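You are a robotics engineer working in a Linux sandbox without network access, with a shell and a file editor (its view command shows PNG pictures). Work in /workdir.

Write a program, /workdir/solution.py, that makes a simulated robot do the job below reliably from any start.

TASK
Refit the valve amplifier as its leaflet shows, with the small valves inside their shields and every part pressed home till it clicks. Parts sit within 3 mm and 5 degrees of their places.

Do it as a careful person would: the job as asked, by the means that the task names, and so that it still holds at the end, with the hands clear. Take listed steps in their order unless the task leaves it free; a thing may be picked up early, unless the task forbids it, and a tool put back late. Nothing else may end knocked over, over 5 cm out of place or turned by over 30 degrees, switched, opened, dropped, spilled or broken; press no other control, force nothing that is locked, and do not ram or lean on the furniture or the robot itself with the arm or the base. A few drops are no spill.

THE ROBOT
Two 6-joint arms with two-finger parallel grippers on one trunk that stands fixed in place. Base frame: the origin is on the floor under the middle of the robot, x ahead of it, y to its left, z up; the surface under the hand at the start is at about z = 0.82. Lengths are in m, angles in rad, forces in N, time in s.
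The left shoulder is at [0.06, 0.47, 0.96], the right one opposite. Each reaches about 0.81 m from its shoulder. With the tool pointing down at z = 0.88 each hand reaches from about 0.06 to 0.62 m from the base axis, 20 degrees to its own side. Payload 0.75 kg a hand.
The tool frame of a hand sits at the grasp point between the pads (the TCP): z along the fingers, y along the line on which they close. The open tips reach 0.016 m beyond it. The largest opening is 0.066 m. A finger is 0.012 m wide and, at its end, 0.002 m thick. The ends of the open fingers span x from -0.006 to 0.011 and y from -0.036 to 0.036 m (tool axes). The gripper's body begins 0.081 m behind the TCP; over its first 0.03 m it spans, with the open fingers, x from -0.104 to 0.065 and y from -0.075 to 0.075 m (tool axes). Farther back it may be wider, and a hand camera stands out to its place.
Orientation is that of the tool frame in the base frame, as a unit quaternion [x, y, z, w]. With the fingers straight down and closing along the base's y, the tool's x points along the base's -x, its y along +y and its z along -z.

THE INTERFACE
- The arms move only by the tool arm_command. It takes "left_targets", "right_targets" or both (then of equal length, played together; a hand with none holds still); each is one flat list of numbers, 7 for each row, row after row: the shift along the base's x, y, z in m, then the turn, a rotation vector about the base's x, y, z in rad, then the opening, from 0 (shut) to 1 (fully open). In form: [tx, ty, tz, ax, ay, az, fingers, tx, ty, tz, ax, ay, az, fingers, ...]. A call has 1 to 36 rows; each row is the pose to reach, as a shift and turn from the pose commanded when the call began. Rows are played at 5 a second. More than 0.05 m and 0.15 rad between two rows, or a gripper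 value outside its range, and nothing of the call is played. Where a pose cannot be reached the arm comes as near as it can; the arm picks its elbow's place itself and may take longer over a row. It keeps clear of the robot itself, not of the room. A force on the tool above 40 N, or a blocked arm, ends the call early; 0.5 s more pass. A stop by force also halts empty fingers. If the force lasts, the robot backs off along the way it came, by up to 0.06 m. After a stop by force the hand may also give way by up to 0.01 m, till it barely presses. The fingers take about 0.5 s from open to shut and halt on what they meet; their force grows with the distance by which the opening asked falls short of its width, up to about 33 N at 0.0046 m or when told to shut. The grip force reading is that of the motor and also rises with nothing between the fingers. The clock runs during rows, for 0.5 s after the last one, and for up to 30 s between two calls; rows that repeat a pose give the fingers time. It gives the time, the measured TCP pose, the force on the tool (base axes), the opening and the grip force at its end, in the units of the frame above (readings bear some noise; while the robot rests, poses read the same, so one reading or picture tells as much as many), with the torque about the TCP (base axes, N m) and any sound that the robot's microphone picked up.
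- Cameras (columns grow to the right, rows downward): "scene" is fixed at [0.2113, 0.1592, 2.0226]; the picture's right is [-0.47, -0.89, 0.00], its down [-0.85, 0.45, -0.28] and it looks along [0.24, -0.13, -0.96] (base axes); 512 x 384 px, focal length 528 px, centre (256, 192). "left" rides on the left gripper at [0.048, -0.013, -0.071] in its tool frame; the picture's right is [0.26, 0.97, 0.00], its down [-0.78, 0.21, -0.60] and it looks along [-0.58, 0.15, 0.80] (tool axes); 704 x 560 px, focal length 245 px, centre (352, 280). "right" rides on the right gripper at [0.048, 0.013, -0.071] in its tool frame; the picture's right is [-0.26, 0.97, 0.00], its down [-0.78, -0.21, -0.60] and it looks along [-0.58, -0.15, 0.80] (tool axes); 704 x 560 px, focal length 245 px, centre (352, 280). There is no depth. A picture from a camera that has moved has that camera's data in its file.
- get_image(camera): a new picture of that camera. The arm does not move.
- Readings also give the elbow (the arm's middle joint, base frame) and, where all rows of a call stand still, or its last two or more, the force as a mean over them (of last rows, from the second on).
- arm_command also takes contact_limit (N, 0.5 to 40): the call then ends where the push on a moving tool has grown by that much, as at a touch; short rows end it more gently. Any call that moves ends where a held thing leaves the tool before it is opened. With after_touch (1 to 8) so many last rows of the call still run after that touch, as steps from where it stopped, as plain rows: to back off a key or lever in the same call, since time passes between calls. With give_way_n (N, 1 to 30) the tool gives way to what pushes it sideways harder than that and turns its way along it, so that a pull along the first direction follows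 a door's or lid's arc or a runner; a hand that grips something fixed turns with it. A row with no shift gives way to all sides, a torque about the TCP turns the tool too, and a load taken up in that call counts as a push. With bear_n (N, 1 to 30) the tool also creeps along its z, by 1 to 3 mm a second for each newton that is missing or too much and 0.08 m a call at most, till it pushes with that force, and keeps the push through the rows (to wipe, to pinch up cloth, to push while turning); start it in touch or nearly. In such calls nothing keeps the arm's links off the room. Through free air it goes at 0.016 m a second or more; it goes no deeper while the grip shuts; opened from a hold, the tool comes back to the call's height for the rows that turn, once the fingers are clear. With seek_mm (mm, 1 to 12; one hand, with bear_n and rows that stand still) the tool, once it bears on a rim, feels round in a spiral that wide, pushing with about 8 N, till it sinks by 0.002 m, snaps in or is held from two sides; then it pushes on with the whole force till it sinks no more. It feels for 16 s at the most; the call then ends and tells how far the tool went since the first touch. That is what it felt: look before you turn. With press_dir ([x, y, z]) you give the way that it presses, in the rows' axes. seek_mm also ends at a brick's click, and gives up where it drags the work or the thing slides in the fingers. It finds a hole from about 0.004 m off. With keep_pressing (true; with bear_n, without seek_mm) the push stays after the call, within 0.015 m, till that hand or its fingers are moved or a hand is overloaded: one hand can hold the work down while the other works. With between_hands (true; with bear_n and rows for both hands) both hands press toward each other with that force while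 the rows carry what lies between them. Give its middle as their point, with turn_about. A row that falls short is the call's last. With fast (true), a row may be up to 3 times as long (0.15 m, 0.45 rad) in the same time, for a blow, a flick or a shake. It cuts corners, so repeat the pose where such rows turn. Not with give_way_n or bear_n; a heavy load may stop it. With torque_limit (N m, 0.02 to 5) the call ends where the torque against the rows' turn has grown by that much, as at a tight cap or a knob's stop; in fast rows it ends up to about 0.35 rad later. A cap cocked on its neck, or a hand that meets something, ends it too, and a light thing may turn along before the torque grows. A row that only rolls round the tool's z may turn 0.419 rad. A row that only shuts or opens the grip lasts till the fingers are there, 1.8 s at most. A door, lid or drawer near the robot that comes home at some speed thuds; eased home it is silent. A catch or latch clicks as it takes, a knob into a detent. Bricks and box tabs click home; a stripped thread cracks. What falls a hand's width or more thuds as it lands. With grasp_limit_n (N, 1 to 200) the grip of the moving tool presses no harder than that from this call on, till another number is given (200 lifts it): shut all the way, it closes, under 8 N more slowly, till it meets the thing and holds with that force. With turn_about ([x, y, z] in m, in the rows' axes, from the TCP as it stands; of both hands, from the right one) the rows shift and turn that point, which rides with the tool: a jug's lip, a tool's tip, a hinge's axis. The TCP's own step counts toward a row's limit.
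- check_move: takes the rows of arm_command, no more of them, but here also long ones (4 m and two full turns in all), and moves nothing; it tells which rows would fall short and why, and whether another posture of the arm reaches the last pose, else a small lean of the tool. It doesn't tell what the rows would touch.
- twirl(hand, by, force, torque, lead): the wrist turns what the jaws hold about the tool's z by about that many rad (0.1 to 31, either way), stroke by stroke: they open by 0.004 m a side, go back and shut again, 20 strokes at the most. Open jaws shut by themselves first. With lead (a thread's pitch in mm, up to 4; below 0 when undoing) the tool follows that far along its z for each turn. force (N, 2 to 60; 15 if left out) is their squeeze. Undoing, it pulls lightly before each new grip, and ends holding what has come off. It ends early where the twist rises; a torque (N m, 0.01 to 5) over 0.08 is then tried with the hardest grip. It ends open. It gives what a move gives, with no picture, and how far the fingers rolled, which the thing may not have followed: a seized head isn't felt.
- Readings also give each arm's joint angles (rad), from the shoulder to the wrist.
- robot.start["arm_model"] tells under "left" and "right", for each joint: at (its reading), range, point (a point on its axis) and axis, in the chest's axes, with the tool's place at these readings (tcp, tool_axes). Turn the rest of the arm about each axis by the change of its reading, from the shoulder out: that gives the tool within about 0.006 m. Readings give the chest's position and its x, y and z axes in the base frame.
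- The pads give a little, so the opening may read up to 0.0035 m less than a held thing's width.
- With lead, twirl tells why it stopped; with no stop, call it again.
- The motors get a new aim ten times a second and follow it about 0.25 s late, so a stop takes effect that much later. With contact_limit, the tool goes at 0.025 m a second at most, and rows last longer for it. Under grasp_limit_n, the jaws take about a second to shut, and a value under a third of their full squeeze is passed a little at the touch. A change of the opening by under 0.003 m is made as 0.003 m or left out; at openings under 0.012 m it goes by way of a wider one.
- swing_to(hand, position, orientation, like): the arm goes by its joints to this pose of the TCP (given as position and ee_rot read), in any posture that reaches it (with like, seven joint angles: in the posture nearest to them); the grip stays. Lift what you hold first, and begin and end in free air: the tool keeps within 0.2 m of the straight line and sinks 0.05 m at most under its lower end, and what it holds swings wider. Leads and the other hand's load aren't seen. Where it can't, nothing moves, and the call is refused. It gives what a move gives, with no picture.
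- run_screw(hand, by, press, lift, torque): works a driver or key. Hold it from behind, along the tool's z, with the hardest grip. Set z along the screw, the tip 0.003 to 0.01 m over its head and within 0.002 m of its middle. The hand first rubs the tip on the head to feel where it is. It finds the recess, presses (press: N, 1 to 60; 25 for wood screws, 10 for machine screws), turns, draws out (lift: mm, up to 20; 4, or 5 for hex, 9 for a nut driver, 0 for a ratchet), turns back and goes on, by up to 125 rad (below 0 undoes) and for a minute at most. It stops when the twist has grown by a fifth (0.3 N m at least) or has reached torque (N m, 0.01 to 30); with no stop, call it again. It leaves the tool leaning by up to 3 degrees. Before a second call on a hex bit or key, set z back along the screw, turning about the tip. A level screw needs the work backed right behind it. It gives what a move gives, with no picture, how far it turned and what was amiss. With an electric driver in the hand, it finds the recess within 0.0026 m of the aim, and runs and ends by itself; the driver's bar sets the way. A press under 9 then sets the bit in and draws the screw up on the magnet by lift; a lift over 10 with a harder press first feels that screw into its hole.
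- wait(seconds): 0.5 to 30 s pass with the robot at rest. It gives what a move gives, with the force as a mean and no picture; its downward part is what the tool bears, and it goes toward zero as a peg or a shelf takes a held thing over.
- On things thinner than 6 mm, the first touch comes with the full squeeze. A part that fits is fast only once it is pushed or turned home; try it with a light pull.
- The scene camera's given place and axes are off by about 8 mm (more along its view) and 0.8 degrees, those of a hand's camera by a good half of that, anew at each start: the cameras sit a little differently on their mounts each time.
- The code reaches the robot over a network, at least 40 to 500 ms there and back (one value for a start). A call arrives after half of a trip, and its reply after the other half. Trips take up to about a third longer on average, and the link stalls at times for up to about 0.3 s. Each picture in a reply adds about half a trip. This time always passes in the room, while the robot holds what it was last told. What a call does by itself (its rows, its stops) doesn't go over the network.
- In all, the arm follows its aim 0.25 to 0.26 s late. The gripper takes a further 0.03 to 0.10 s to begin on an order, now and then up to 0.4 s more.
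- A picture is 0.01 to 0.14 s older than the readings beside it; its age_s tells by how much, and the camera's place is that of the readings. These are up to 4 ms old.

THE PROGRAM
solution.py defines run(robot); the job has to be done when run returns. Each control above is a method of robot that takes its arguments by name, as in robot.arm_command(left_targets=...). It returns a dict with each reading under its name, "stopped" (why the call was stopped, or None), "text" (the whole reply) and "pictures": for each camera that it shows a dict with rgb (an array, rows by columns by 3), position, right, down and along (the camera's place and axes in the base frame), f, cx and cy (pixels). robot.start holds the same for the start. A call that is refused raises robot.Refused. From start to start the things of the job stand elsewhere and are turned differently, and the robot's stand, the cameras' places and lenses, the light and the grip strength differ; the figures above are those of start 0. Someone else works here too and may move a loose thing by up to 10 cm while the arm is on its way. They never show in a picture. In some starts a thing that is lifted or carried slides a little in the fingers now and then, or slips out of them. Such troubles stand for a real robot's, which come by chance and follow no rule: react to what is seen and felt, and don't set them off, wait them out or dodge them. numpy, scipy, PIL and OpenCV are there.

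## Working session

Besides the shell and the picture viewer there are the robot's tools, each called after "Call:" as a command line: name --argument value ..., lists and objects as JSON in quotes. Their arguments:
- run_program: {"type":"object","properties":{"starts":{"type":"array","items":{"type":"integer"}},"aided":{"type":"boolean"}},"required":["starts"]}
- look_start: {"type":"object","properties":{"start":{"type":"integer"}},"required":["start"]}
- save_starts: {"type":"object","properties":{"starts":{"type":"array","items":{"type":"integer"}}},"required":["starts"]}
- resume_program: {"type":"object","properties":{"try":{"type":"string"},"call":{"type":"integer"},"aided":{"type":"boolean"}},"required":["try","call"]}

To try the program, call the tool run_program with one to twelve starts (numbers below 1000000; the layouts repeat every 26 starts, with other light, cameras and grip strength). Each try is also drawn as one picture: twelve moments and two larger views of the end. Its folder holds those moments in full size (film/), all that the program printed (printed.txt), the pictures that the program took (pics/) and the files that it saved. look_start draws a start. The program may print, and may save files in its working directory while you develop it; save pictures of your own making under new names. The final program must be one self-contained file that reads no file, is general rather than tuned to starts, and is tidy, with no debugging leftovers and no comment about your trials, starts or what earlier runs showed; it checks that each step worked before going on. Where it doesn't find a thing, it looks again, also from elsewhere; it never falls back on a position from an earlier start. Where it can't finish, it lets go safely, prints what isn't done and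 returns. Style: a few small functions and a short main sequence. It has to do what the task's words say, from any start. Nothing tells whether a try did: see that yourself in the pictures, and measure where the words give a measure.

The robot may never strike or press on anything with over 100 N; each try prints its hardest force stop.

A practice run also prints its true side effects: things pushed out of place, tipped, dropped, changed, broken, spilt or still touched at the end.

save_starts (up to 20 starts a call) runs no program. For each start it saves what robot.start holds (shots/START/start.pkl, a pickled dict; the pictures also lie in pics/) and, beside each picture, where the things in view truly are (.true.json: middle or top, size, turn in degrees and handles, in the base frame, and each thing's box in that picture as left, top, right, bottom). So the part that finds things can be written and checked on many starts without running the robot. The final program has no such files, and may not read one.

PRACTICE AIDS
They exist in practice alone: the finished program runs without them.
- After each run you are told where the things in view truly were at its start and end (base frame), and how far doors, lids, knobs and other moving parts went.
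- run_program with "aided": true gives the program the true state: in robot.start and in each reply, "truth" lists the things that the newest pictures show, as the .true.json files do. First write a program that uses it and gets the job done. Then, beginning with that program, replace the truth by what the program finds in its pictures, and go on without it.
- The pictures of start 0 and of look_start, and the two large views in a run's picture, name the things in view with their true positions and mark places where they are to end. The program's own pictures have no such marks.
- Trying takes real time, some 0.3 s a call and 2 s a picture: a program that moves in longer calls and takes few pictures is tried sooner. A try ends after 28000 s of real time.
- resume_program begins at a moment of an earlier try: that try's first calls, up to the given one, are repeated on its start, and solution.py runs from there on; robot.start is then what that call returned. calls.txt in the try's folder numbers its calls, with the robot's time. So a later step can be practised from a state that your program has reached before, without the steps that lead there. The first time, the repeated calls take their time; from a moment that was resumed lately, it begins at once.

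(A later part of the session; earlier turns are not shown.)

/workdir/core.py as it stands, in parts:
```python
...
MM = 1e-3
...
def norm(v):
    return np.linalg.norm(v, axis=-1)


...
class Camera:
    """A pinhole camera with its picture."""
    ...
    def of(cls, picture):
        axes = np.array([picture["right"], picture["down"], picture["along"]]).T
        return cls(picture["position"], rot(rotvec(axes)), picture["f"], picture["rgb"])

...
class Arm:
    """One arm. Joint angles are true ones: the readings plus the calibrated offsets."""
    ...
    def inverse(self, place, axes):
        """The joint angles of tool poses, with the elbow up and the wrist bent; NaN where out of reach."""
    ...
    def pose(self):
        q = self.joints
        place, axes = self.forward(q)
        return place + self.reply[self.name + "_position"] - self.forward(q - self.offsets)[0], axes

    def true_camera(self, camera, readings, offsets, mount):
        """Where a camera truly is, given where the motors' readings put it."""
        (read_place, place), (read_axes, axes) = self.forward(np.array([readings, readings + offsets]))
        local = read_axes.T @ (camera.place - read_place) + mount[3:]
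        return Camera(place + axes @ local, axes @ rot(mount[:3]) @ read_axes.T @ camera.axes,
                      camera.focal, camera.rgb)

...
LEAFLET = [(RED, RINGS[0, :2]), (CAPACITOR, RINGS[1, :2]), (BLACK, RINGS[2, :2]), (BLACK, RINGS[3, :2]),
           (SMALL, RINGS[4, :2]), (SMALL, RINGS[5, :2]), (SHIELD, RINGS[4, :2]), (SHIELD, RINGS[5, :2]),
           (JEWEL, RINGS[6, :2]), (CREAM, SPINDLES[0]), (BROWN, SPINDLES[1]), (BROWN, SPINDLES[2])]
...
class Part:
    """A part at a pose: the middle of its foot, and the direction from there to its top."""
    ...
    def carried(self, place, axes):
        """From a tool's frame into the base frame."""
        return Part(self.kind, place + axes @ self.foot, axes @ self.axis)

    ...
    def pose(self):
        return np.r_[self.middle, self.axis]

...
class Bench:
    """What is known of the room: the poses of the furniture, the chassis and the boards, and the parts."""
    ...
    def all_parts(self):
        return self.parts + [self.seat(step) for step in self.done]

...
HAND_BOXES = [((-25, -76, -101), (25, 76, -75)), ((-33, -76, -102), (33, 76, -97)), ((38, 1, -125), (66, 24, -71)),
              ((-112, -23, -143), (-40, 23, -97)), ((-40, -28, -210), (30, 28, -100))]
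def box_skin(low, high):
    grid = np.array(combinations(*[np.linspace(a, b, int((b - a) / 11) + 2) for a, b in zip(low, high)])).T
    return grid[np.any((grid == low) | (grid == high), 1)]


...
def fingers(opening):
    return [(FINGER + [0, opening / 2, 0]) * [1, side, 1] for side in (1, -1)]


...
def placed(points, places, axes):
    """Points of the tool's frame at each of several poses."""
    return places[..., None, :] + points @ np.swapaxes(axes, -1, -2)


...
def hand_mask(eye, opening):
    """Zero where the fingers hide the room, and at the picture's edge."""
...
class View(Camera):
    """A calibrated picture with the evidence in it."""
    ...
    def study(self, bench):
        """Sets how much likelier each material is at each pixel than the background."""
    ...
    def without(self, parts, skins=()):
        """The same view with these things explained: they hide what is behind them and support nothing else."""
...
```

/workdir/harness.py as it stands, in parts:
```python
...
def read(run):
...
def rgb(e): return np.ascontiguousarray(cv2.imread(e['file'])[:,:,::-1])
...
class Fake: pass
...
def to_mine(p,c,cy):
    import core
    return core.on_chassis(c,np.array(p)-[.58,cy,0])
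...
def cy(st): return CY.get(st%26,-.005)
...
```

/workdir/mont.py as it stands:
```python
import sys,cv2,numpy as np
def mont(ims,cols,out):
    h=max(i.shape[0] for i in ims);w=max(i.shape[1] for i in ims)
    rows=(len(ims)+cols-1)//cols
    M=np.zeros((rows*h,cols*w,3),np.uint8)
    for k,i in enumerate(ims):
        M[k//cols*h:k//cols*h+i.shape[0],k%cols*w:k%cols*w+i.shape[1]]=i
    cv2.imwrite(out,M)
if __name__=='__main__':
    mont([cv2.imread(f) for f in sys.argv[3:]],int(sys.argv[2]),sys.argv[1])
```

```bash
cd /workdir; tail -n +18 runs/017_start10/steps.txt | cut -c1-190
```

```text
[79 p36 t167 c37]  look red-based valve [ 20.3 349.7  58.5] tilt 0 head 0 0.25 3  err [0.5 0.7 0.5] truetilt 0
[79 p36 t167 c37]  plan 4.3 left held foot [46.9  0.  44.3] ang -50.0 to red-based valve [45.3 25.3 93.5] tilt 0 head 0
[82 p37 t172 c38]  last look [-0.4 -0.4  0. ]  err [0.1 0.3 0.5] truetilt 0
[90 p37 t183 c38]  picked w 36.2 held foot [43.9 -0.  41.6] ang -50.0
[96 p39 t199 c39]  chassis [ 0.9 -0.3  0.5] 0.14 2 views
[96 p39 t199 c39]  fit_held foot [ 1.6 -1.4 -0.3] turn 2.8 s 0.14 tilt 3.0  err [-1.1  1.   0.1] truetilt 1 nominal [-0.9  0.8  0.5]
[108 p39 t214 c39]  bear 18 sunk 6.2 [6.8, -5.4, 20.0] 
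[109 p39 t215 c39]  bear 30 sunk 10.3 [-1.6, 1.8, 21.4] heard: snap
[113 p39 t230 c39] STEP 2 blue capacitor
[120 p42 t246 c40]  look blue capacitor [ 11.4 278.4  41.5] tilt 0 head 0 0.52 3  err [0.5 1.4 0.5] truetilt 0
[120 p42 t246 c45]  plan 7.3 left held foot [11.9  0.  61.2] ang -10.0 to blue capacitor [-190.   174.6   32.5] tilt 0 head 0
[123 p43 t259 c46]  last look [-0.2 -0.2  0. ]  err [0.3 1.2 0.5] truetilt 0
[131 p43 t269 c46]  picked w 29.4 held foot [13.6 -0.  60.5] ang -10.0
[136 p45 t279 c46]  fit_held foot [ 1.  -0.8 -2. ] turn 0.9 s 0.48 tilt 0.6  err [ 0.5  1.4 -1.6] truetilt 1 nominal [-0.   1.9  0.3]
[146 p45 t299 c47]  set down
[152 p48 t309 c48]  look blue capacitor [-158.7  216.5   13.6] tilt 88 head -129 0.45 3  err [ 4.4  6.6 -2.4] truetilt 90
[152 p48 t309 c53]  plan 7.6 right held foot [-32.2   0.   49.4] ang 40.0 to blue capacitor [ 46.5 -40.8  76.5] tilt 0 head 0
[156 p49 t328 c54]  last look [-0.3  0.4  0. ]  err [ 4.2  7.  -2.4] truetilt 90
[164 p49 t338 c54]  picked w 29.7 held foot [-28.4  -0.   49.7] ang 40.0
[170 p51 t355 c54]  chassis [ 0.6 -1.  -0.1] 0.19 2 views
[170 p51 t355 c55]  fit_held foot [ 0.1  0.4 -0.2] turn 0.2 s 0.21 tilt 0.6  err [-0.6  1.7 -9.7] truetilt 178 nominal [-0.9  1.3 -9.6] t
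[182 p51 t369 c55]  bear 18 sunk 9.9 [-1.5, 0.1, 20.6] 
[185 p51 t373 c55]  bear 30 sunk 21.3 [2.4, 1.4, 28.1] 
[207 p51 t415 c55]  bear 33 sunk -3.8 [-11.9, -10.0, 34.3] 
[210 p51 t424 c55]  press_on_top False
[210 p51 t424 c55] STEP 3 black-based valve
[216 p54 t437 c57]  look black-based valve [-55.2 213.6  52. ] tilt 0 head 0 0.31 3  err [-0.1  0.6  0. ] truetilt 0
[216 p54 t437 c57]  plan 4.3 left held foot [39.3  0.  38.9] ang -50.0 to black-based valve [ -8.6 -22.   87. ] tilt 0 head 0
[220 p55 t449 c58]  last look [-0.2 -0.   0. ]  err [-0.3  0.6  0. ] truetilt 0
[225 p55 t456 c58]  picked w 27.3 held foot [39.1 -0.  38.9] ang -50.0
[230 p57 t467 c58]  chassis [ 0.4 -0.7 -0.1] 0.19 2 views
[230 p57 t467 c59]  fit_held foot [-0.3  0.4 -0.1] turn 0.1 s 0.11 tilt 0.2  err [-0.9  1.3 -0.1] truetilt 0 nominal [-0.5  0.8 -0. ]
[240 p57 t479 c59]  bear 18 sunk 10.4 [-7.2, 7.3, 16.7] heard: snap
[240 p57 t479 c59]  bear 30 sunk 10.4 [-7.2, 7.3, 16.7] heard: snap
[244 p57 t493 c59] STEP 4 black-based valve
[250 p60 t507 c60]  look black-based valve [  1.8 207.5  52. ] tilt 0 head 0 0.30 3  err [-0.1  1.5  0. ] truetilt 0
[250 p60 t507 c66]  plan 6.4 left held foot [13.6  0.  71. ] ang -10.0 to black-based valve [-190.     4.6   43. ] tilt 0 head 0
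[253 p61 t519 c66]  last look [ 0.3 -0.2  0. ]  err [0.2 1.3 0. ] truetilt 0
[261 p61 t530 c66]  picked w 27.5 held foot [17.   0.  76.4] ang -10.0
[266 p63 t539 c67]  fit_held foot [ 0.3  0.2 -0.7] turn 1.9 s 0.33 tilt 2.0  err [ 0.5  1.  -0.9] truetilt 1 nominal [-0.5  2.  -0.2]
[276 p63 t558 c67]  set down
[282 p66 t572 c68]  look black-based valve [-190.8    4.8   43. ] tilt 0 head 0 0.40 3  err [ 0.2  1.9 -0. ] truetilt 0
[282 p66 t572 c69]  plan 3.3 right held foot [34.5  0.  63.4] ang -30.0 to black-based valve [ -9.  -91.5  87. ] tilt 0 head 0
[286 p67 t587 c69]  last look [-0.4 -0.8  0. ]  err [-0.2  1.1 -0. ] truetilt 0
[294 p67 t597 c69]  picked w 27.3 held foot [33.3 -0.  62.5] ang -30.0
[299 p69 t606 c70]  chassis [ 0.4 -1.2 -0.5] 0.22 2 views
[299 p69 t606 c70]  fit_held foot [ 1.2  0.4 -2. ] turn 2.0 s 0.16 tilt 2.2  err [-0.3  1.4 -2. ] truetilt 1 nominal [-0.4  2.   0. ]
[311 p69 t620 c70]  bear 18 sunk 11.5 [4.8, 3.3, 17.6] heard: snap
[311 p69 t620 c70]  bear 30 sunk 11.5 [4.8, 3.3, 17.6] heard: snap
[315 p69 t634 c70] STEP 5 small valve
[321 p72 t646 c72]  look small valve [-48.1 284.7  38. ] tilt 0 head 0 0.27 3  err [ 0.  -0.3 -0. ] truetilt 0
[321 p72 t646 c73]  plan 3.3 left held foot [11.7  0.  36.4] ang -20.0 to small valve [ -7.8 106.9  73. ] tilt 0 head 0
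[324 p73 t655 c73]  last look [-0.2  1.1  0. ]  err [-0.2  0.9 -0. ] truetilt 0
[330 p73 t664 c73]  picked w 18.9 held foot [12.1 -0.  36.8] ang -20.0
[335 p75 t673 c74]  chassis [ 0.6  0.9 -0. ] 0.16 2 views
[335 p75 t673 c74]  fit_held foot [-0.1  0.3 -0.6] turn 0.4 s 0.13 tilt 0.4  err [-1.4  1.9 -0.6] truetilt 0 nominal [-1.1  1.4 -0. ]
[335 p75 t673 c74]  fit_held foot [-2.3  1.6 -2.4] turn 3.9 s 0.09 tilt 175.8  err [-2.3  2.3 -2.9] truetilt 0 nominal [-1.4  1.9 -0.6]
[345 p75 t685 c74]  bear 18 sunk 6.8 [0.9, -1.1, 8.8] heard: snap
[345 p75 t685 c74]  bear 30 sunk 6.8 [0.9, -1.1, 8.8] heard: snap
[349 p75 t700 c75] STEP 6 small valve
[355 p78 t711 c76]  look small valve [-46.3 407.8  10.2] tilt 90 head -20 0.38 3  err [ 2.9 -0.1  0.2] truetilt 90
[355 p78 t711 c81]  plan_push 1.5 ('left', array([-27.57,  -4.91,   0.  ]))
[371 p81 t747 c82]  look small valve [-53.5 402.8  10.2] tilt 90 head -23 0.33 3  err [ 2.6 -1.2  0.2] truetilt 90
[371 p81 t747 c86]  plan_push 4.5 ('left', array([-67.07,  28.81,   0.  ]))
[385 p84 t782 c88]  look small valve [-111.6  431.1   10.2] tilt 90 head -31 0.33 3  err [ 2.6 -1.9  0.2] truetilt 90
[385 p84 t782 c95]  plan 8.8 left held foot [18.5  0.   5.2] ang -110.0 to small valve [-190.   174.6   10.2] tilt 90 head -45
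[388 p85 t798 c96]  last look [0.1 0.1 0. ]  err [ 2.7 -1.8  0.2] truetilt 90
[396 p85 t808 c96]  picked w 18.9 held foot [18.9  0.   4.2] ang -110.0
[401 p87 t818 c96]  fit_held foot [-0.1  0.2 -2.9] turn 0.1 s 0.17 tilt 90.3  err [ 0.7  0.6 -1.9] truetilt 90 nominal [0.8 0.5 1.1] 
[401 p87 t818 c96]  fit_held foot [-1.   1.7 -1.6] turn 0.8 s 0.24 tilt 88.9  err [-0.4  2.3 -3. ] truetilt 90 nominal [ 0.7  0.6 -1.9] 
[401 p87 t818 c97]  TROUBLE fit_part the small valve cannot be put there as it is held
[401 p87 t818 c97] empty_hands
[408 p89 t833 c97]  fit_held foot [-0.6  0.3  1.5] turn 0.9 s 0.21 tilt 90.8  err [-1.3  3.  -3. ] truetilt 91 nominal [-0.8  2.8 -4.1] 
[408 p89 t833 c97]  fit_held foot [ 1.9 -1.8 -0.2] turn 2.8 s 0.18 tilt 86.5  err [ 0.5  1.3 -1.9] truetilt 91 nominal [-1.3  3.  -3. ] 
[418 p89 t853 c98]  set down
[419 p89 t854 c98] STEP 6 small valve
[426 p92 t872 c99]  look small valve [-191.6    3.5   10.2] tilt 90 head 134 0.35 3  err [-2.6  1.6  0.2] truetilt 90
[426 p92 t872 c100]  plan 4.8 left held foot [-33.2   0.   24. ] ang 70.0 to small valve [-8.6 49.4 73. ] tilt 0 head 0
[429 p93 t880 c100]  last look [1.  0.8 0. ]  err [-1.5  2.4  0.2] truetilt 90
[433 p93 t886 c100]  picked w 18.9 held foot [-32.3  -0.   23.8] ang 70.0
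[438 p95 t900 c100]  chassis [ 0.4 -0.2 -0.7] 0.18 2 views
[438 p95 t900 c101]  fit_held foot [-2.6  0.5 -2.2] turn 4.4 s 0.07 tilt 4.4  err [-2.4  1.3 -2.1] truetilt 1 nominal [-1.9  0.5  0.1]
[438 p95 t900 c101]  fit_held foot [-0.5 -0.4 -0.7] turn 0.7 s 0.06 tilt 174.9  err [-3.2  0.8 -2.8] truetilt 1 nominal [-2.4  1.3 -2.1]
[449 p95 t913 c101]  bear 18 sunk 2.0 [-6.4, 6.9, 20.5] 
[452 p95 t916 c101]  bear 30 sunk 2.3 [-5.3, 6.0, 31.2] 
[472 p95 t958 c101]  !! left [] stopped in row 2 (left hand): the force on the tool passed its limit at 42 N (the readings are from after the stop); the commanded pose is now the measured on
[473 p95 t958 c101]  bear 33 sunk 53.3 [-2.8, 3.5, -0.1] 
[476 p95 t967 c101]  press_on_top False
[476 p95 t967 c101] STEP 7 valve shield
[482 p98 t981 c103]  look valve shield [  25.8 -287.5   50.3] tilt 0 head 0 0.29 3  err [-0.3  0.5  0.3] truetilt 0
[482 p98 t981 c111]  plan 6.8 right held foot [10.8  0.  55.3] ang -10.0 to valve shield [-190.     4.6   32.2] tilt 0 head 0
[485 p99 t995 c111]  last look [-0.2 -0.4  0. ]  err [-0.5  0.1  0.3] truetilt 0
[493 p99 t1005 c111]  picked w 27.0 held foot [11.   0.  56.4] ang -10.0
[498 p101 t1014 c111]  fit_held foot [ 1.5  2.1 -0.8] turn 0.5 s 0.18 tilt 0.3  err [-0.7  1.9 -1.8] truetilt 0 nominal [-2.1  0.  -1.1]
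[498 p101 t1014 c112]  fit_held foot [ 0.6  1.2 -3.5] turn 2.0 s 0.17 tilt 178.4  err [-0.7  2.1 -5.3] truetilt 0 nominal [-0.7  1.9 -1.8]
[506 p101 t1032 c112]  set down
[512 p104 t1046 c113]  look valve shield [-189.2    6.6   32.2] tilt 0 head 0 0.29 3  err [-0.2  1.7  0.2] truetilt 0
[512 p104 t1046 c114]  plan 3.7 left held foot [ 8.  0. 23.] ang -20.0 to valve shield [ -7.5 107.9  74.3] tilt 0 head 0
[515 p105 t1054 c114]  last look [ 0.4 -0.5  0. ]  err [0.2 1.2 0.2] truetilt 0
[523 p105 t1064 c114]  picked w 27.0 held foot [ 8.1  0.  23.2] ang -20.0
[528 p107 t1074 c115]  chassis [ 1.2  0.3 -0.3] 0.18 2 views
[528 p107 t1074 c115]  fit_held foot [-0.3  0.5 -3.6] turn 4.7 s 0.12 tilt 4.5  err [ 2.  -0.1 -4.2] truetilt 0 nominal [ 0.3  1.1 -0.6]
[528 p107 t1074 c115]  fit_held foot [-6.3  4.9 -0.9] turn 6.9 s 0.10 tilt 177.7  err [-1.3  2.3 -5.2] truetilt 0 nominal [ 2.  -0.1 -4.2]
[543 p107 t1094 c115]  bear 18 sunk 15.8 [1.3, -0.6, 19.8] heard: snap
[543 p107 t1094 c115]  bear 30 sunk 15.8 [1.3, -0.6, 19.8] heard: snap
[547 p107 t1107 c115] STEP 8 valve shield
[553 p110 t1122 c117]  look valve shield [  31.7 -215.6   50.3] tilt 0 head 0 0.26 3  err [-0.3  1.4  0.3] truetilt 0
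[553 p110 t1122 c117]  plan 5.2 right held foot [44.1  0.  32. ] ang -60.0 to valve shield [-7.8 48.9 74.3] tilt 0 head 0
[556 p111 t1127 c117]  last look [-1.1  2.   0. ]  err [-1.4  3.4  0.3] truetilt 0
[563 p111 t1137 c117]  picked w 27.3 held foot [45.3  0.  31.8] ang -60.0
[569 p113 t1155 c119]  chassis [ 0.8  0.8 -0.4] 0.13 2 views
[569 p113 t1155 c119]  fit_held foot [0.4 0.4 0.2] turn 0.3 s 0.18 tilt 0.7  err [-0.   1.5 -1.3] truetilt 1 nominal [-0.2  1.1 -1.5]
[569 p113 t1155 c119]  fit_held foot [-0.2 -0.  -3.4] turn 0.3 s 0.14 tilt 179.0  err [-0.1  1.6 -4.7] truetilt 1 nominal [-0.   1.5 -1.3]
[575 p113 t1162 c119]  no entry [0. 0. 0.]
[582 p115 t1176 c120]  chassis [ 0.9  0.9 -0.2] 0.13 2 views
[582 p115 t1176 c120]  fit_held foot [ 0.2 -0.5 -0.4] turn 0.2 s 0.18 tilt 0.5  err [-0.3  2.  -1.9] truetilt 0 nominal [-0.6  2.4 -1.5]
[582 p115 t1176 c120]  fit_held foot [ 0.3 -0.  -3.3] turn 0.4 s 0.14 tilt 179.6  err [-0.2  1.9 -5.2] truetilt 0 nominal [-0.3  2.  -1.9]
[597 p115 t1197 c120]  bear 18 sunk 16.2 [-5.8, -5.5, 18.3] heard: snap
[597 p115 t1197 c120]  bear 30 sunk 16.2 [-5.8, -5.5, 18.3] heard: snap
[601 p115 t1212 c120] STEP 9 red pilot jewel
[607 p118 t1225 c122]  look red pilot jewel [  21.3 -359.5   26.5] tilt 0 head 0 0.36 3  err [0.2 0.5 0.5] truetilt 0
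[607 p118 t1225 c124]  plan 6.7 right held foot [ 5.1  0.  26.8] ang -10.0 to red pilot jewel [-190.     4.6   15.5] tilt 0 head 0
[610 p119 t1234 c124]  last look [-1.1  0.1  0. ]  err [-0.9  0.6  0.5] truetilt 0
[614 p119 t1241 c124]  picked w 17.5 held foot [ 5.3 -0.  26.4] ang -10.0
[619 p121 t1250 c125]  fit_held foot [ 0.8  1.6 -2.4] turn 0.8 s 0.06 tilt 1.1  err [-0.8  0.9 -3.2] truetilt 0 nominal [-1.5 -0.6 -0.7]
[624 p121 t1264 c125]  set down
[638 p128 t1293 c129]  look red pilot jewel [-156.2   71.8    9.5] tilt 90 head -118 0.17 7  err [-2.2  1.8 -0.5] truetilt 90
[638 p128 t1293 c129]  plan 5.2 right held foot [-10.5   0.   19.5] ang 60.0 to red pilot jewel [-57.5 109.1  61.5] tilt 0 head 0
[642 p129 t1307 c130]  last look [-1.4 -2.4  0. ]  err [-3.5 -0.6 -0.5] truetilt 90
[650 p129 t1318 c130]  picked w 17.5 held foot [-5.4  0.  22.5] ang 60.0
[655 p131 t1331 c130]  chassis [-0.6  0.8 -0.6] 0.09 2 views
[655 p131 t1331 c130]  fit_held foot [ 1.6  1.  -4.2] turn 0.2 s 0.27 tilt 0.3  err [ 0.   2.1 -2.4] truetilt 1 nominal [-1.5  1.2  1.8]
[666 p131 t1345 c130]  bear 18 sunk 9.5 [-9.1, -9.7, 18.5] heard: snap
[666 p131 t1345 c130]  bear 30 sunk 9.5 [-9.1, -9.7, 18.5] heard: snap
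[671 p131 t1363 c131] STEP 10 cream knob
[677 p134 t1376 c132]  look cream knob [ -26.9 -211.3   27. ] tilt 0 head 0 0.33 3  err [-0.9  0.7 -0. ] truetilt 0
[677 p134 t1376 c133]  plan 4.3 right held foot [ 9.6  0.  20.4] ang -40.0 to cream knob [-58.9  49.9  54. ] tilt 0 head 0
[680 p135 t1387 c133]  last look [-0.2  0.1  0. ]  err [-1.1  0.8 -0. ] truetilt 0
[684 p135 t1393 c133]  picked w 29.7 held foot [ 9.9 -0.  19.7] ang -40.0
[689 p137 t1403 c134]  chassis [ 0.1  0.4 -0.3] 0.09 2 views
[689 p137 t1403 c134]  fit_held foot [-0.3 -0.  -0.8] turn 0.8 s 0.18 tilt 0.9  err [-1.8  0.9 -0.8] truetilt 0 nominal [-1.4  1.  -0. ]
[701 p137 t1418 c134]  bear 18 sunk 1.9 [1.0, 2.9, 20.2] 
[702 p137 t1420 c134]  no entry [0. 0. 0.]
[709 p139 t1433 c135]  chassis [ 0.4 -0.2 -0.4] 0.09 2 views
[709 p139 t1433 c135]  fit_held foot [1.2 0.2 0.1] turn 1.1 s 0.18 tilt 2.0  err [-0.5  0.7 -1.8] truetilt 4 nominal [-1.8  0.5 -1.8]
[717 p139 t1444 c135]  bear 18 sunk 13.1 [-7.0, -8.1, 20.3] heard: snap
[717 p139 t1444 c135]  bear 30 sunk 13.1 [-7.0, -8.1, 20.3] heard: snap
[721 p139 t1457 c135] STEP 11 brown knob
[727 p142 t1473 c137]  look brown knob [ -19.8 -258.1   27. ] tilt 0 head 0 0.48 3  err [ 0.1  0.9 -0. ] truetilt 0
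[727 p142 t1473 c138]  plan 3.9 right held foot [ 8.   0.  21.5] ang -30.0 to brown knob [-58.6 -20.7  54. ] tilt 0 head 0
[730 p143 t1482 c138]  last look [-1.8  0.4  0. ]  err [-1.7  1.3 -0. ] truetilt 0
[738 p143 t1492 c138]  picked w 23.0 held foot [ 9.2  0.  21.8] ang -30.0
[743 p145 t1503 c139]  chassis [-0.1 -0.9 -0. ] 0.19 2 views
[743 p145 t1503 c139]  fit_held foot [ 1.2  0.1 -0.8] turn 0.1 s 0.29 tilt 0.3  err [-1.5 -0.1 -1.4] truetilt 0 nominal [-2.6 -0.2 -0.6]
[753 p145 t1515 c139]  bear 18 sunk 12.2 [-3.4, -2.8, 15.9] heard: snap
[753 p145 t1515 c139]  bear 30 sunk 12.2 [-3.4, -2.8, 15.9] heard: snap
[757 p145 t1530 c139] STEP 12 brown knob
[763 p148 t1545 c141]  look brown knob [ -36.7 -355.3   27. ] tilt 0 head 0 0.51 3  err [ 0.1  0.7 -0. ] truetilt 0
[763 p148 t1545 c141]  plan 3.3 right held foot [ 6.3  0.  22.3] ang -20.0 to brown knob [-58.8 -91.7  54. ] tilt 0 head 0
[766 p149 t1552 c141]  last look [-0.8  0.1  0. ]  err [-0.6  0.9 -0. ] truetilt 0
[774 p149 t1563 c142]  picked w 22.7 held foot [ 5.8 -0.  22.6] ang -20.0
[779 p151 t1573 c142]  chassis [ 0.1 -0.   0.2] 0.25 2 views
[779 p151 t1573 c142]  fit_held foot [ 0.7  0.5 -1.3] turn 0.3 s 0.30 tilt 0.4  err [-1.5  0.4 -1.5] truetilt 0 nominal [-2.2 -0.1 -0.2]
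[790 p151 t1586 c142]  bear 18 sunk 12.9 [-4.6, -1.8, 19.8] heard: snap
[790 p151 t1586 c142]  bear 30 sunk 12.9 [-4.6, -1.8, 19.8] heard: snap
[794 p151 t1598 c142] empty_hands
```

```bash
cd /workdir; ls runs/017_start16/ov* | xargs -n1 basename | tr '\n' ' '; echo; ls runs/017_start10/ov* | xargs -n1 basename | tr '\n' ' '; cd runs; python ../mont.py ../v/a.png 1 017_start16/ov_449_look.jpg 017_start16/ov_478_look.jpg 017_start16/ov_519_look.jpg 017_start10/ov_152_look.jpg
```

```text
ov_079_look.jpg ov_092_held.jpg ov_114_look.jpg ov_129_held.jpg ov_145_look.jpg ov_202_look.jpg ov_218_held.jpg ov_231_look.jpg ov_247_held.jpg ov_269_look.jpg ov_283_held.jpg ov_305_look.jpg ov_321_held.jpg ov_337_look.jpg ov_354_held.jpg ov_377_look.jpg ov_393_held.jpg ov_413_look.jpg ov_429_held.jpg ov_449_look.jpg ov_462_held.jpg ov_478_look.jpg ov_492_held.jpg ov_519_look.jpg ov_536_held.jpg ov_563_look.jpg ov_579_held.jpg ov_595_look.jpg ov_611_held.jpg ov_631_look.jpg ov_646_held.jpg ov_668_look.jpg ov_681_held.jpg ov_702_look.jpg ov_717_held.jpg 
ov_079_look.jpg ov_096_held.jpg ov_120_look.jpg ov_136_held.jpg ov_152_look.jpg ov_170_held.jpg ov_216_look.jpg ov_230_held.jpg ov_250_look.jpg ov_266_held.jpg ov_282_look.jpg ov_299_held.jpg ov_321_look.jpg ov_335_held.jpg ov_355_look.jpg ov_371_look.jpg ov_385_look.jpg ov_401_held.jpg ov_408_held.jpg ov_426_look.jpg ov_438_held.jpg ov_482_look.jpg ov_498_held.jpg ov_512_look.jpg ov_528_held.jpg ov_553_look.jpg ov_569_held.jpg ov_582_held.jpg ov_607_look.jpg ov_619_held.jpg ov_638_look.jpg ov_655_held.jpg ov_677_look.jpg ov_689_held.jpg ov_709_held.jpg ov_727_look.jpg ov_743_held.jpg ov_763_look.jpg ov_779_held.jpg 
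```

View /workdir/v/a.png

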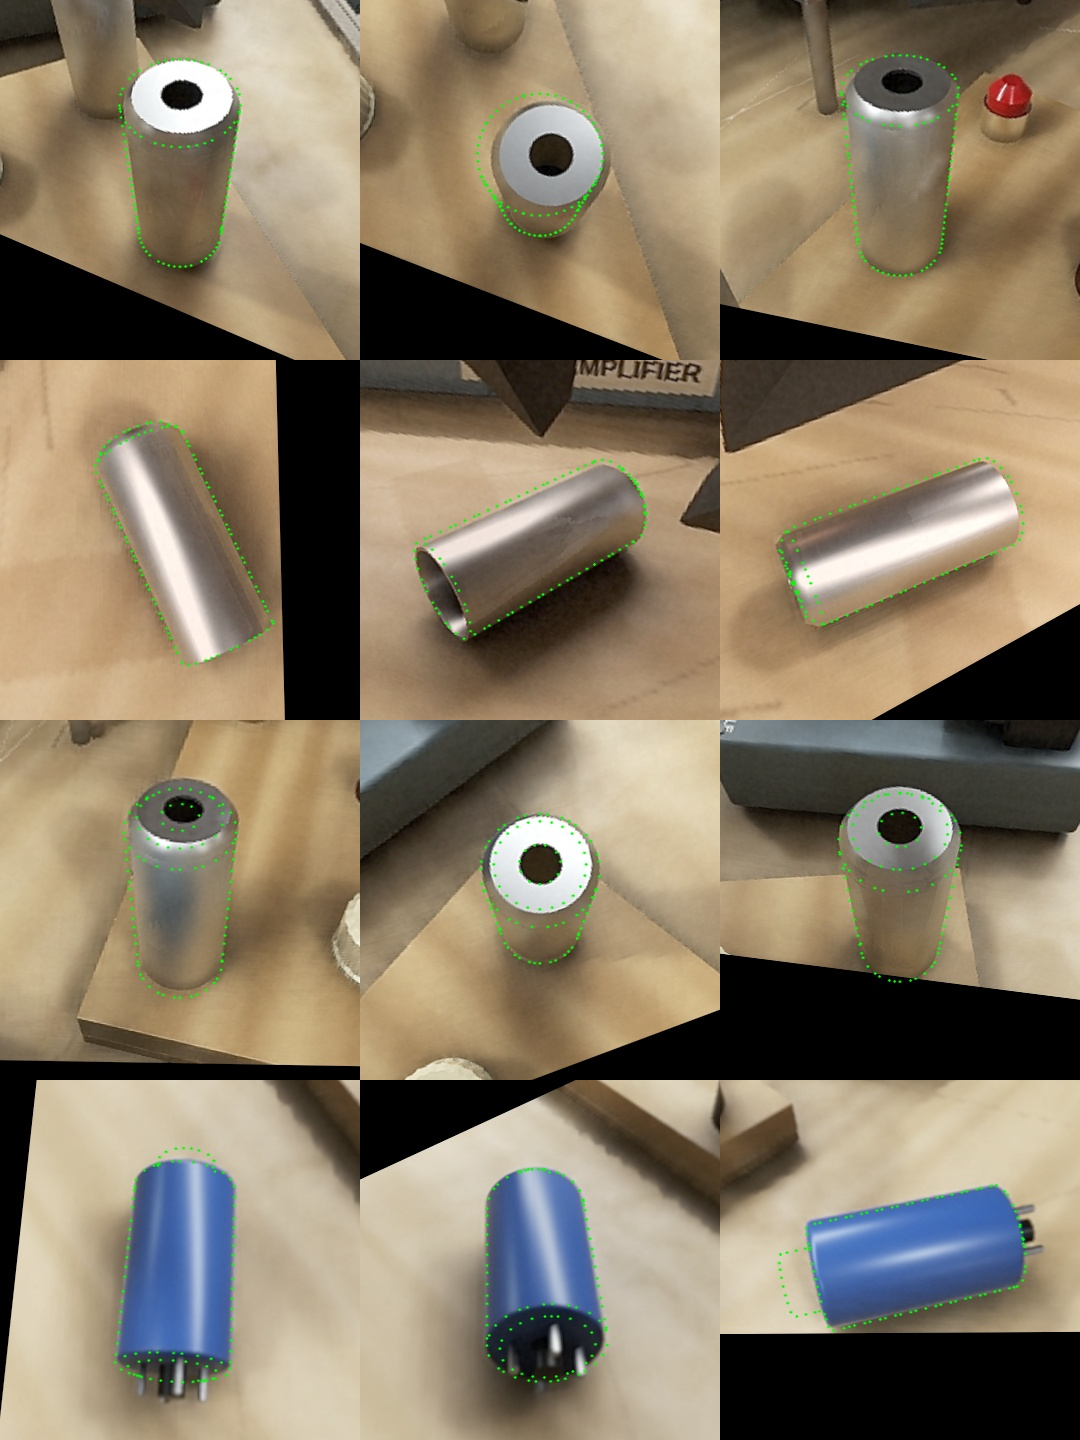

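```bash
cd /workdir; cat > ev.py <<'E'
"""events of a dev run, with their views rebuilt"""
from harness import *
import core
from core import *
KINDS={k.name:k for k,_ in LEAFLET}
def part(d): return d and Part(KINDS[d[0]],d[1],d[2])
def bench_of(s):
    b=Bench(s['room']);b.chassis=s['chassis'];b.boards=s['boards'];b.parts=[part(p) for p in s['parts']];b.done=list(s['done']);return b
def view_of(e,cal,bench):
    h=e['args']['camera'];cam=Camera.of(dict(e['r']['pic'],rgb=rgb(e)));r=Fake();r.start=e['r']['state'];a=Arm(r,h);a.offsets,a.mount=cal[h]
    c=a.true_camera(cam,a.joints-a.offsets,a.offsets,a.mount);p,A=a.pose
    v=View(c,hand_mask(Camera(A.T@(c.place-p),A.T@c.axes,c.focal,c.rgb),a.width+MM));v.study(bench);v.arm=a;return v
def events(run,want=lambda tag,kind:True):
    L=read(run);st=int(run.split('start')[1].split('_')[0]);cal=[e for e in L if e['kind']=='cal'][-1]['cal'];pics=[];truth=None;last=None;mark=0
    for e in L:
        if e.get('r',{}).get('truth'): truth=e['r']['truth']
        if e['kind']=='get_image': pics.append(e)
        if e['kind']=='state':
            if e['tag']=='look':
                b=bench_of(e);old=bench_of(last).parts
                new=[p for p in b.parts if not any(norm(p.pose-o.pose)<1e-9 for o in old)]
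                p=new[-1] if len(new)==1 else b.parts[-1]
                if 'part' in e: p=part(e['part'])
                if want('look',p.kind):
                    n=e.get('count') or (7 if len(pics)-mark>=7 and all(x['n']>e['n']-16 for x in pics[-7:]) else 3)
                    others=[o for o in b.all_parts() if norm(o.pose-p.pose)>1e-9]
                    yield dict(tag='look',n=e['n'],part=p,bench=b,others=others,views=[view_of(x,cal,b).without(others) for x in pics[-n:]],true=true_of(truth,p,b,st))
            last=e;mark=len(pics)
        if e['kind']=='hover':
            h=part(e['held']);b=bench_of(last);b.chassis=e['chassis'];p=h.carried(*e['pose'])
            same=[o for o in b.parts if o.kind is h.kind];b.parts=[o for o in b.parts if o.kind is not h.kind]
            if want('held',h.kind):
                V=[view_of(x,cal,b) for x in pics[-e.get('count',2):]];a=V[0].arm;place,axes=e['pose']
                hand=[placed(q,place,axes) for q in fingers(a.width+MM)]+[placed(MM*box_skin(*box)*[1,a.side,1],place,axes) for box in HAND_BOXES]
                V=[v if v.arm.name==a.name else v.without([],hand) for v in V]
                yield dict(tag='held',n=e['n'],part=p,held=h,pose=e['pose'],bench=b,raw=V,views=[v.without(b.all_parts()) for v in V],true=true_of(truth,p,b,st))
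            mark=len(pics)
def true_of(truth,p,b,st):
    T=[dict(t,mid=to_mine(t['centre'],b.room,cy(st))) for t in truth or [] if t['name']==p.kind.name and 'centre' in t]
    return min(T,key=lambda t:norm(t['mid']-p.middle)) if T else None
E
cat > t.py <<'E'
from ev import *
for run in ['017_start16']:
    L=read(run);cal=[e for e in L if e['kind']=='cal'][-1]['cal']
    for e in L:
        if e['kind']=='arm_command' and (309<=e['n']<=315 or 567<=e['n']<=573 or 150<=e['n']<=156 or 322<=e['n']<=328):
            h='left' if 'left_targets' in e['args'] else 'right';rows=np.reshape(e['args'][h+'_targets'],(-1,7))
            r=Fake();r.start=e['r'];a=Arm(r,h);a.offsets,a.mount=cal[h]
            print(e['n'],h,len(rows),'cmd',rows[-1,:3]*1000,'tcp',(a.pose[0]-[.4,0,.82])*1000,'q',np.round(a.joints*1000),e['r'][h+'_force'])
    print([t for t in e['r'].get('truth',[])][:1])
    print([[t for t in e['r']['truth'] if 'small' in t['name']] for e in L if e['kind']=='get_image' and e['n']==377][0])
E
python t.py
```

```text
150 right 6 cmd [  1.57  12.86 -11.53] tcp [-11.44 163.79  64.9 ] q [1013.  947.  873.  570.  557. -756.] [-4.7, -10.9, 1.6]
151 right 2 cmd [ 0.14  0.25 -4.04] tcp [-11.43 164.28  60.64] q [1013.  958.  866.  572.  557. -756.] [-6.4, -9.5, 1.6]
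152 right 2 cmd [-0.9  -1.57  7.42] tcp [-12.28 163.97  58.78] q [1013.  959.  866.  570.  562. -750.] [5.5, 7.1, -2.6]
153 right 2 cmd [0.97 0.28 3.59] tcp [-12.47 163.8   57.9 ] q [1013.  959.  869.  574.  559. -750.] [1.5, 2.0, -2.1]
154 right 2 cmd [0.09 0.16 2.82] tcp [-11.41 164.2   58.14] q [1013.  959.  869.  576.  552. -750.] [6.9, 10.7, -2.0]
155 right 2 cmd [-0.47 -0.84  1.33] tcp [-12.93 162.57  56.3 ] q [1013.  959.  871.  567.  564. -752.] [3.3, 5.1, -2.7]
156 right 2 cmd [0. 0. 0.] tcp [-12.72 162.76  57.58] q [1013.  958.  871.  565.  564. -750.] [6.2, 8.8, 0.9]
309 left 6 cmd [ 14.42  -7.11 -15.18] tcp [178.2  193.2   61.97] q [ 487.  812.  906.   12. 1261.  -49.] [-10.0, 5.0, -1.0]
310 left 2 cmd [0.61 0.78 5.72] tcp [180.38 192.44  61.31] q [ 487.  812.  910.   10. 1247.  -44.] [8.9, -4.2, -0.4]
311 left 2 cmd [-2.51  1.28  5.08] tcp [178.31 193.67  61.11] q [ 487.  805.  922.   10. 1246.  -38.] [11.1, -4.9, -0.5]
312 left 2 cmd [-0.47  0.24  4.08] tcp [177.26 195.09  65.75] q [ 487.  790.  936.    7. 1244.  -30.] [9.0, -4.3, 0.0]
313 left 2 cmd [ 3.24 -1.65 -4.92] tcp [178.34 194.75  66.17] q [ 487.  790.  934.    7. 1239.  -38.] [-7.0, 2.4, -0.9]
314 left 2 cmd [-0.4   0.19 -1.96] tcp [178.94 193.66  70.87] q [ 487.  790.  918.    7. 1254.  -40.] [-7.6, 4.4, -1.0]
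315 left 2 cmd [0. 0. 0.] tcp [179.05 193.47  70.86] q [ 487.  793.  915.    7. 1258.  -40.] [-10.5, 5.3, 0.8]
322 left 9 cmd [ 2.83  2.11 -3.81] tcp [-11.93  -2.37  61.65] q [ 969.  736. 1049.  -12. 1172.   84.] [5.2, -8.9, 1.0]
323 left 2 cmd [3.18 2.46 5.55] tcp [-8.2   0.93 64.58] q [ 962.  715. 1081.  -19. 1141.  101.] [6.5, -9.7, -0.8]
324 left 2 cmd [-6.48 -2.87  1.57] tcp [-10.69   0.86  66.28] q [ 965.  708. 1091.  -18. 1139.  103.] [7.6, -8.9, -0.8]
325 left 2 cmd [ 0.63 -2.78 -4.94] tcp [-11.29  -0.15  69.7 ] q [ 969.  708. 1079.  -23. 1153.  108.] [-5.0, 6.7, -0.9]
326 left 2 cmd [ 5.31  1.74 -2.49] tcp [-9.12 -1.56 70.2 ] q [ 965.  711. 1070.  -19. 1151.   96.] [-5.0, 6.1, -0.4]
327 left 2 cmd [-6.65  0.3  -6.58] tcp [-9.61 -0.87 68.01] q [ 965.  711. 1077.  -21. 1146.   96.] [1.5, -1.6, 1.3]
328 left 6 cmd [ -0.45  -0.58 -11.19] tcp [-11.72  -0.59  61.59] q [ 965.  722. 1079.   -9. 1146.   84.] [-5.3, 9.3, 7.0]
567 right 6 cmd [  9.75   3.11 -21.3 ] tcp [ 207.7  -358.52   40.94] q [ 203.  696. 1197.   -6. 1067.   33.] [-4.6, -0.8, 1.2]
568 right 2 cmd [-1.61 -0.43 -2.39] tcp [ 205.06 -358.77   37.99] q [ 203.  701. 1196.   -4. 1079.   33.] [-7.9, -2.4, 0.8]
569 right 2 cmd [-0.12  0.04  6.69] tcp [ 206.02 -357.87   36.13] q [ 203.  701. 1203.   -2. 1063.   33.] [7.8, 0.9, 0.3]
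570 right 2 cmd [ 3.63 -0.69  8.  ] tcp [ 206.91 -360.01   39.45] q [ 203.  701. 1192.  -14. 1076.   37.] [2.4, 0.0, -2.8]
571 right 2 cmd [-3.74  1.43 -5.01] tcp [ 205.72 -357.83   36.86] q [ 203.  701. 1201.    0. 1067.   30.] [6.2, 1.3, -1.7]
572 right 2 cmd [ 3.72 -0.99  6.18] tcp [ 205.47 -359.25   37.42] q [ 203.  699. 1201.   -7. 1070.   30.] [2.2, 0.3, -3.6]
573 right 2 cmd [0. 0. 0.] tcp [ 206.96 -358.75   40.5 ] q [ 203.  699. 1190.   -7. 1079.   28.] [-2.3, -0.9, -2.5]
[{'name': 'red-based valve', 'centre': [0.627, 0.02, 0.914], 'size': [0.038, 0.038, 0.099], 'yaw': -50.0, 'tilt': 0, 'foot_top_z': [0.864, 0.963]}]
[{'name': 'small valve', 'centre': [0.543, 0.35, 0.858], 'size': [0.021, 0.021, 0.054], 'yaw': -100.0, 'tilt': 0, 'foot_top_z': [0.831, 0.885]}, {'name': 'small valve', 'centre': [0.531, 0.279, 0.858], 'size': [0.021, 0.021, 0.054], 'yaw': -100.0, 'tilt': 0, 'foot_top_z': [0.831, 0.885]}]
```

```bash
cd /workdir; cat > aims.py <<'E'
from ev import *
def track(run):
    L=read(run);cal=[e for e in L if e['kind']=='cal'][-1]['cal'];cmd={};out=[]
    for e in L:
        if e['kind']=='swing_to': cmd[e['args']['hand']]=(np.array(e['args']['position']),Rotation.from_quat(e['args']['orientation']).as_matrix())
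        if e['kind']=='arm_command':
            h='left' if 'left_targets' in e['args'] else 'right';rows=np.reshape(e['args'][h+'_targets'],(-1,7))
            p,A=cmd[h];cmd[h]=(p+rows[-1,:3],rot(rows[-1,3:6])@A)
            r=Fake();r.start=e['r'];a=Arm(r,h);a.offsets,a.mount=cal[h]
            aim=a.inverse(*cmd[h])+a.offsets
            out.append(dict(n=e['n'],h=h,rows=rows,aim=aim,q=a.joints,sag=a.sag(a.joints),arm=a,t=e['r']['clock'],r=e['r']))
    return out
if __name__=='__main__':
  T=track('017_start16')
  np.set_printoptions(precision=1)
  for i,e in enumerate(T):
    if (309<=e['n']<=315 or 567<=e['n']<=573 or 150<=e['n']<=156 or 322<=e['n']<=328):
        print(e['n'],len(e['rows']),f"{e['t']-T[i-1]['t']:.1f}",'daim',(e['aim']-T[i-1]['aim'])*1000,'dq',np.round((e['q']-T[i-1]['q'])*1000),'lag',np.round((e['aim']-e['q']-e['sag'])*1000))
E
python aims.py
```

```text
150 6 2.8 daim [  8.8  70.8 -95.9 -31.5  15.6  39.6] dq [ 13.  68. -94. -41.  17.  47.] lag [  5.  19. -12.  -1.   2.   8.]
151 2 1.3 daim [ 0.   8.1 -4.1 -0.   0.   0. ] dq [ 0. 11. -7.  2.  0.  0.] lag [ 5. 16. -9. -3.  2.  8.]
152 2 1.3 daim [  0.  -20.   15.7   0.   -0.   -0. ] dq [ 0.  1.  0. -2.  5.  6.] lag [ 5. -5.  7. -1. -3.  2.]
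153 2 1.3 daim [ 0.  -5.5  3.1  0.  -8.   0. ] dq [ 0.  0.  3.  4. -3.  0.] lag [  5. -10.   7.  -5.  -8.   2.]
154 2 1.2 daim [-0.  -3.9  0.   0.   0.  -0. ] dq [ 0.  0.  0.  2. -7.  0.] lag [  5. -14.   7.  -7.  -1.   2.]
155 2 1.3 daim [ 0.  -3.9 -0.  -8.9  8.4  0. ] dq [ 0.  0.  2. -9. 12. -2.] lag [  5. -18.   5.  -7.  -5.   4.]
156 2 1.5 daim [0. 0. 0. 0. 0. 0.] dq [ 0. -1.  0. -2.  0.  2.] lag [  5. -17.   5.  -5.  -5.   2.]
309 6 2.9 daim [  -0.4   83.3 -100.8    0.    16.6   -0.3] dq [   0.   89. -110.   -4.   24.    0.] lag [  5.  -5.  12.  -8. -14.  16.]
310 2 1.2 daim [ -0.  -20.   20.   -4.9 -18.9  11.3] dq [  0.   0.   4.  -2. -14.   5.] lag [  5. -25.  28. -11. -19.  23.]
311 2 1.3 daim [  0.  -18.   16.2  -0.   -0.    6.3] dq [ 0. -7. 12.  0. -1.  6.] lag [  5. -36.  32. -11. -18.  23.]
312 2 1.3 daim [-0.  -9.4  4.2  0.   0.  -0. ] dq [  0. -15.  14.  -3.  -2.   8.] lag [  5. -31.  23.  -8. -16.  15.]
313 2 1.3 daim [  0.   20.  -20.    0.    0.  -15.7] dq [ 0.  0. -2.  0. -5. -8.] lag [  5. -11.   5.  -8. -10.   7.]
314 2 1.2 daim [-0.   7.2 -7.8  0.   9.5 -0. ] dq [  0.   0. -16.   0.  15.  -2.] lag [  5.  -4.  13.  -8. -16.   9.]
315 2 1.5 daim [0. 0. 0. 0. 0. 0.] dq [ 0.  3. -3.  0.  4.  0.] lag [  5.  -7.  16.  -8. -20.   9.]
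322 9 2.9 daim [  -4.8  -40.2   92.1   -4.1 -103.8    4.2] dq [  0. -14.  77.  -8. -91.   7.] lag [ -4. -35.  39. -12. -28.  22.]
323 2 1.2 daim [ -4.3 -20.   20.   -8.6 -20.   17. ] dq [ -7. -21.  32.  -7. -31.  17.] lag [ -1. -34.  27. -13. -17.  22.]
324 2 1.3 daim [12.1 -3.5  0.  -0.   8.4  0. ] dq [ 3. -7. 10.  1. -2.  2.] lag [  8. -31.  17. -14.  -6.  20.]
325 2 1.3 daim [  1.9  20.  -20.    0.    7.2  -0. ] dq [  4.   0. -12.  -5.  14.   5.] lag [  6. -11.   9.  -9. -13.  15.]
326 2 1.3 daim [ -9.3   5.1   0.   -0.  -10.  -15. ] dq [ -4.   3.  -9.   4.  -2. -12.] lag [  1.  -9.  18. -13. -21.  12.]
327 2 1.3 daim [ 9.1  0.  20.   0.  -4.8  0. ] dq [ 0.  0.  7. -2. -5.  0.] lag [ 10.  -9.  31. -11. -21.  12.]
328 6 2.0 daim [ -3.4  25.5 -10.7  14.4   4.8  -1.6] dq [  0.  11.   2.  12.   0. -12.] lag [  6.   6.  18.  -9. -16.  22.]
567 6 2.9 daim [ -1.   50.3 -14.2   5.9 -52.4  -0. ] dq [  0.  49.  -6.   3. -59.   2.] lag [ 3. 15. -8.  3.  2.  3.]
568 2 1.2 daim [-0.   3.6  0.  -0.   7.   0. ] dq [ 0.  5. -1.  2. 12.  0.] lag [ 3. 13. -7.  1. -3.  3.]
569 2 1.3 daim [ -0.  -19.   14.    0.  -11.4  -0. ] dq [  0.   0.   7.   2. -16.   0.] lag [ 3. -6.  0. -1.  1.  3.]
570 2 1.2 daim [  0.   -3.8 -18.6  -8.5  11.    0. ] dq [  0.   0. -11. -12.  13.   4.] lag [  3. -10.  -7.   3.  -1.  -1.]
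571 2 1.3 daim [ -0.   -1.4  18.   13.1  -8.4 -14. ] dq [ 0.  0.  9. 14. -9. -7.] lag [  3. -11.   2.   2.  -0.  -8.]
572 2 1.3 daim [  0.   -1.4 -16.6 -10.5   7.    0. ] dq [ 0. -2.  0. -7.  3.  0.] lag [  3. -10. -15.  -2.   4.  -8.]
573 2 1.4 daim [0. 0. 0. 0. 0. 0.] dq [  0.   0. -11.   0.   9.  -2.] lag [  3. -10.  -4.  -2.  -5.  -6.]
```

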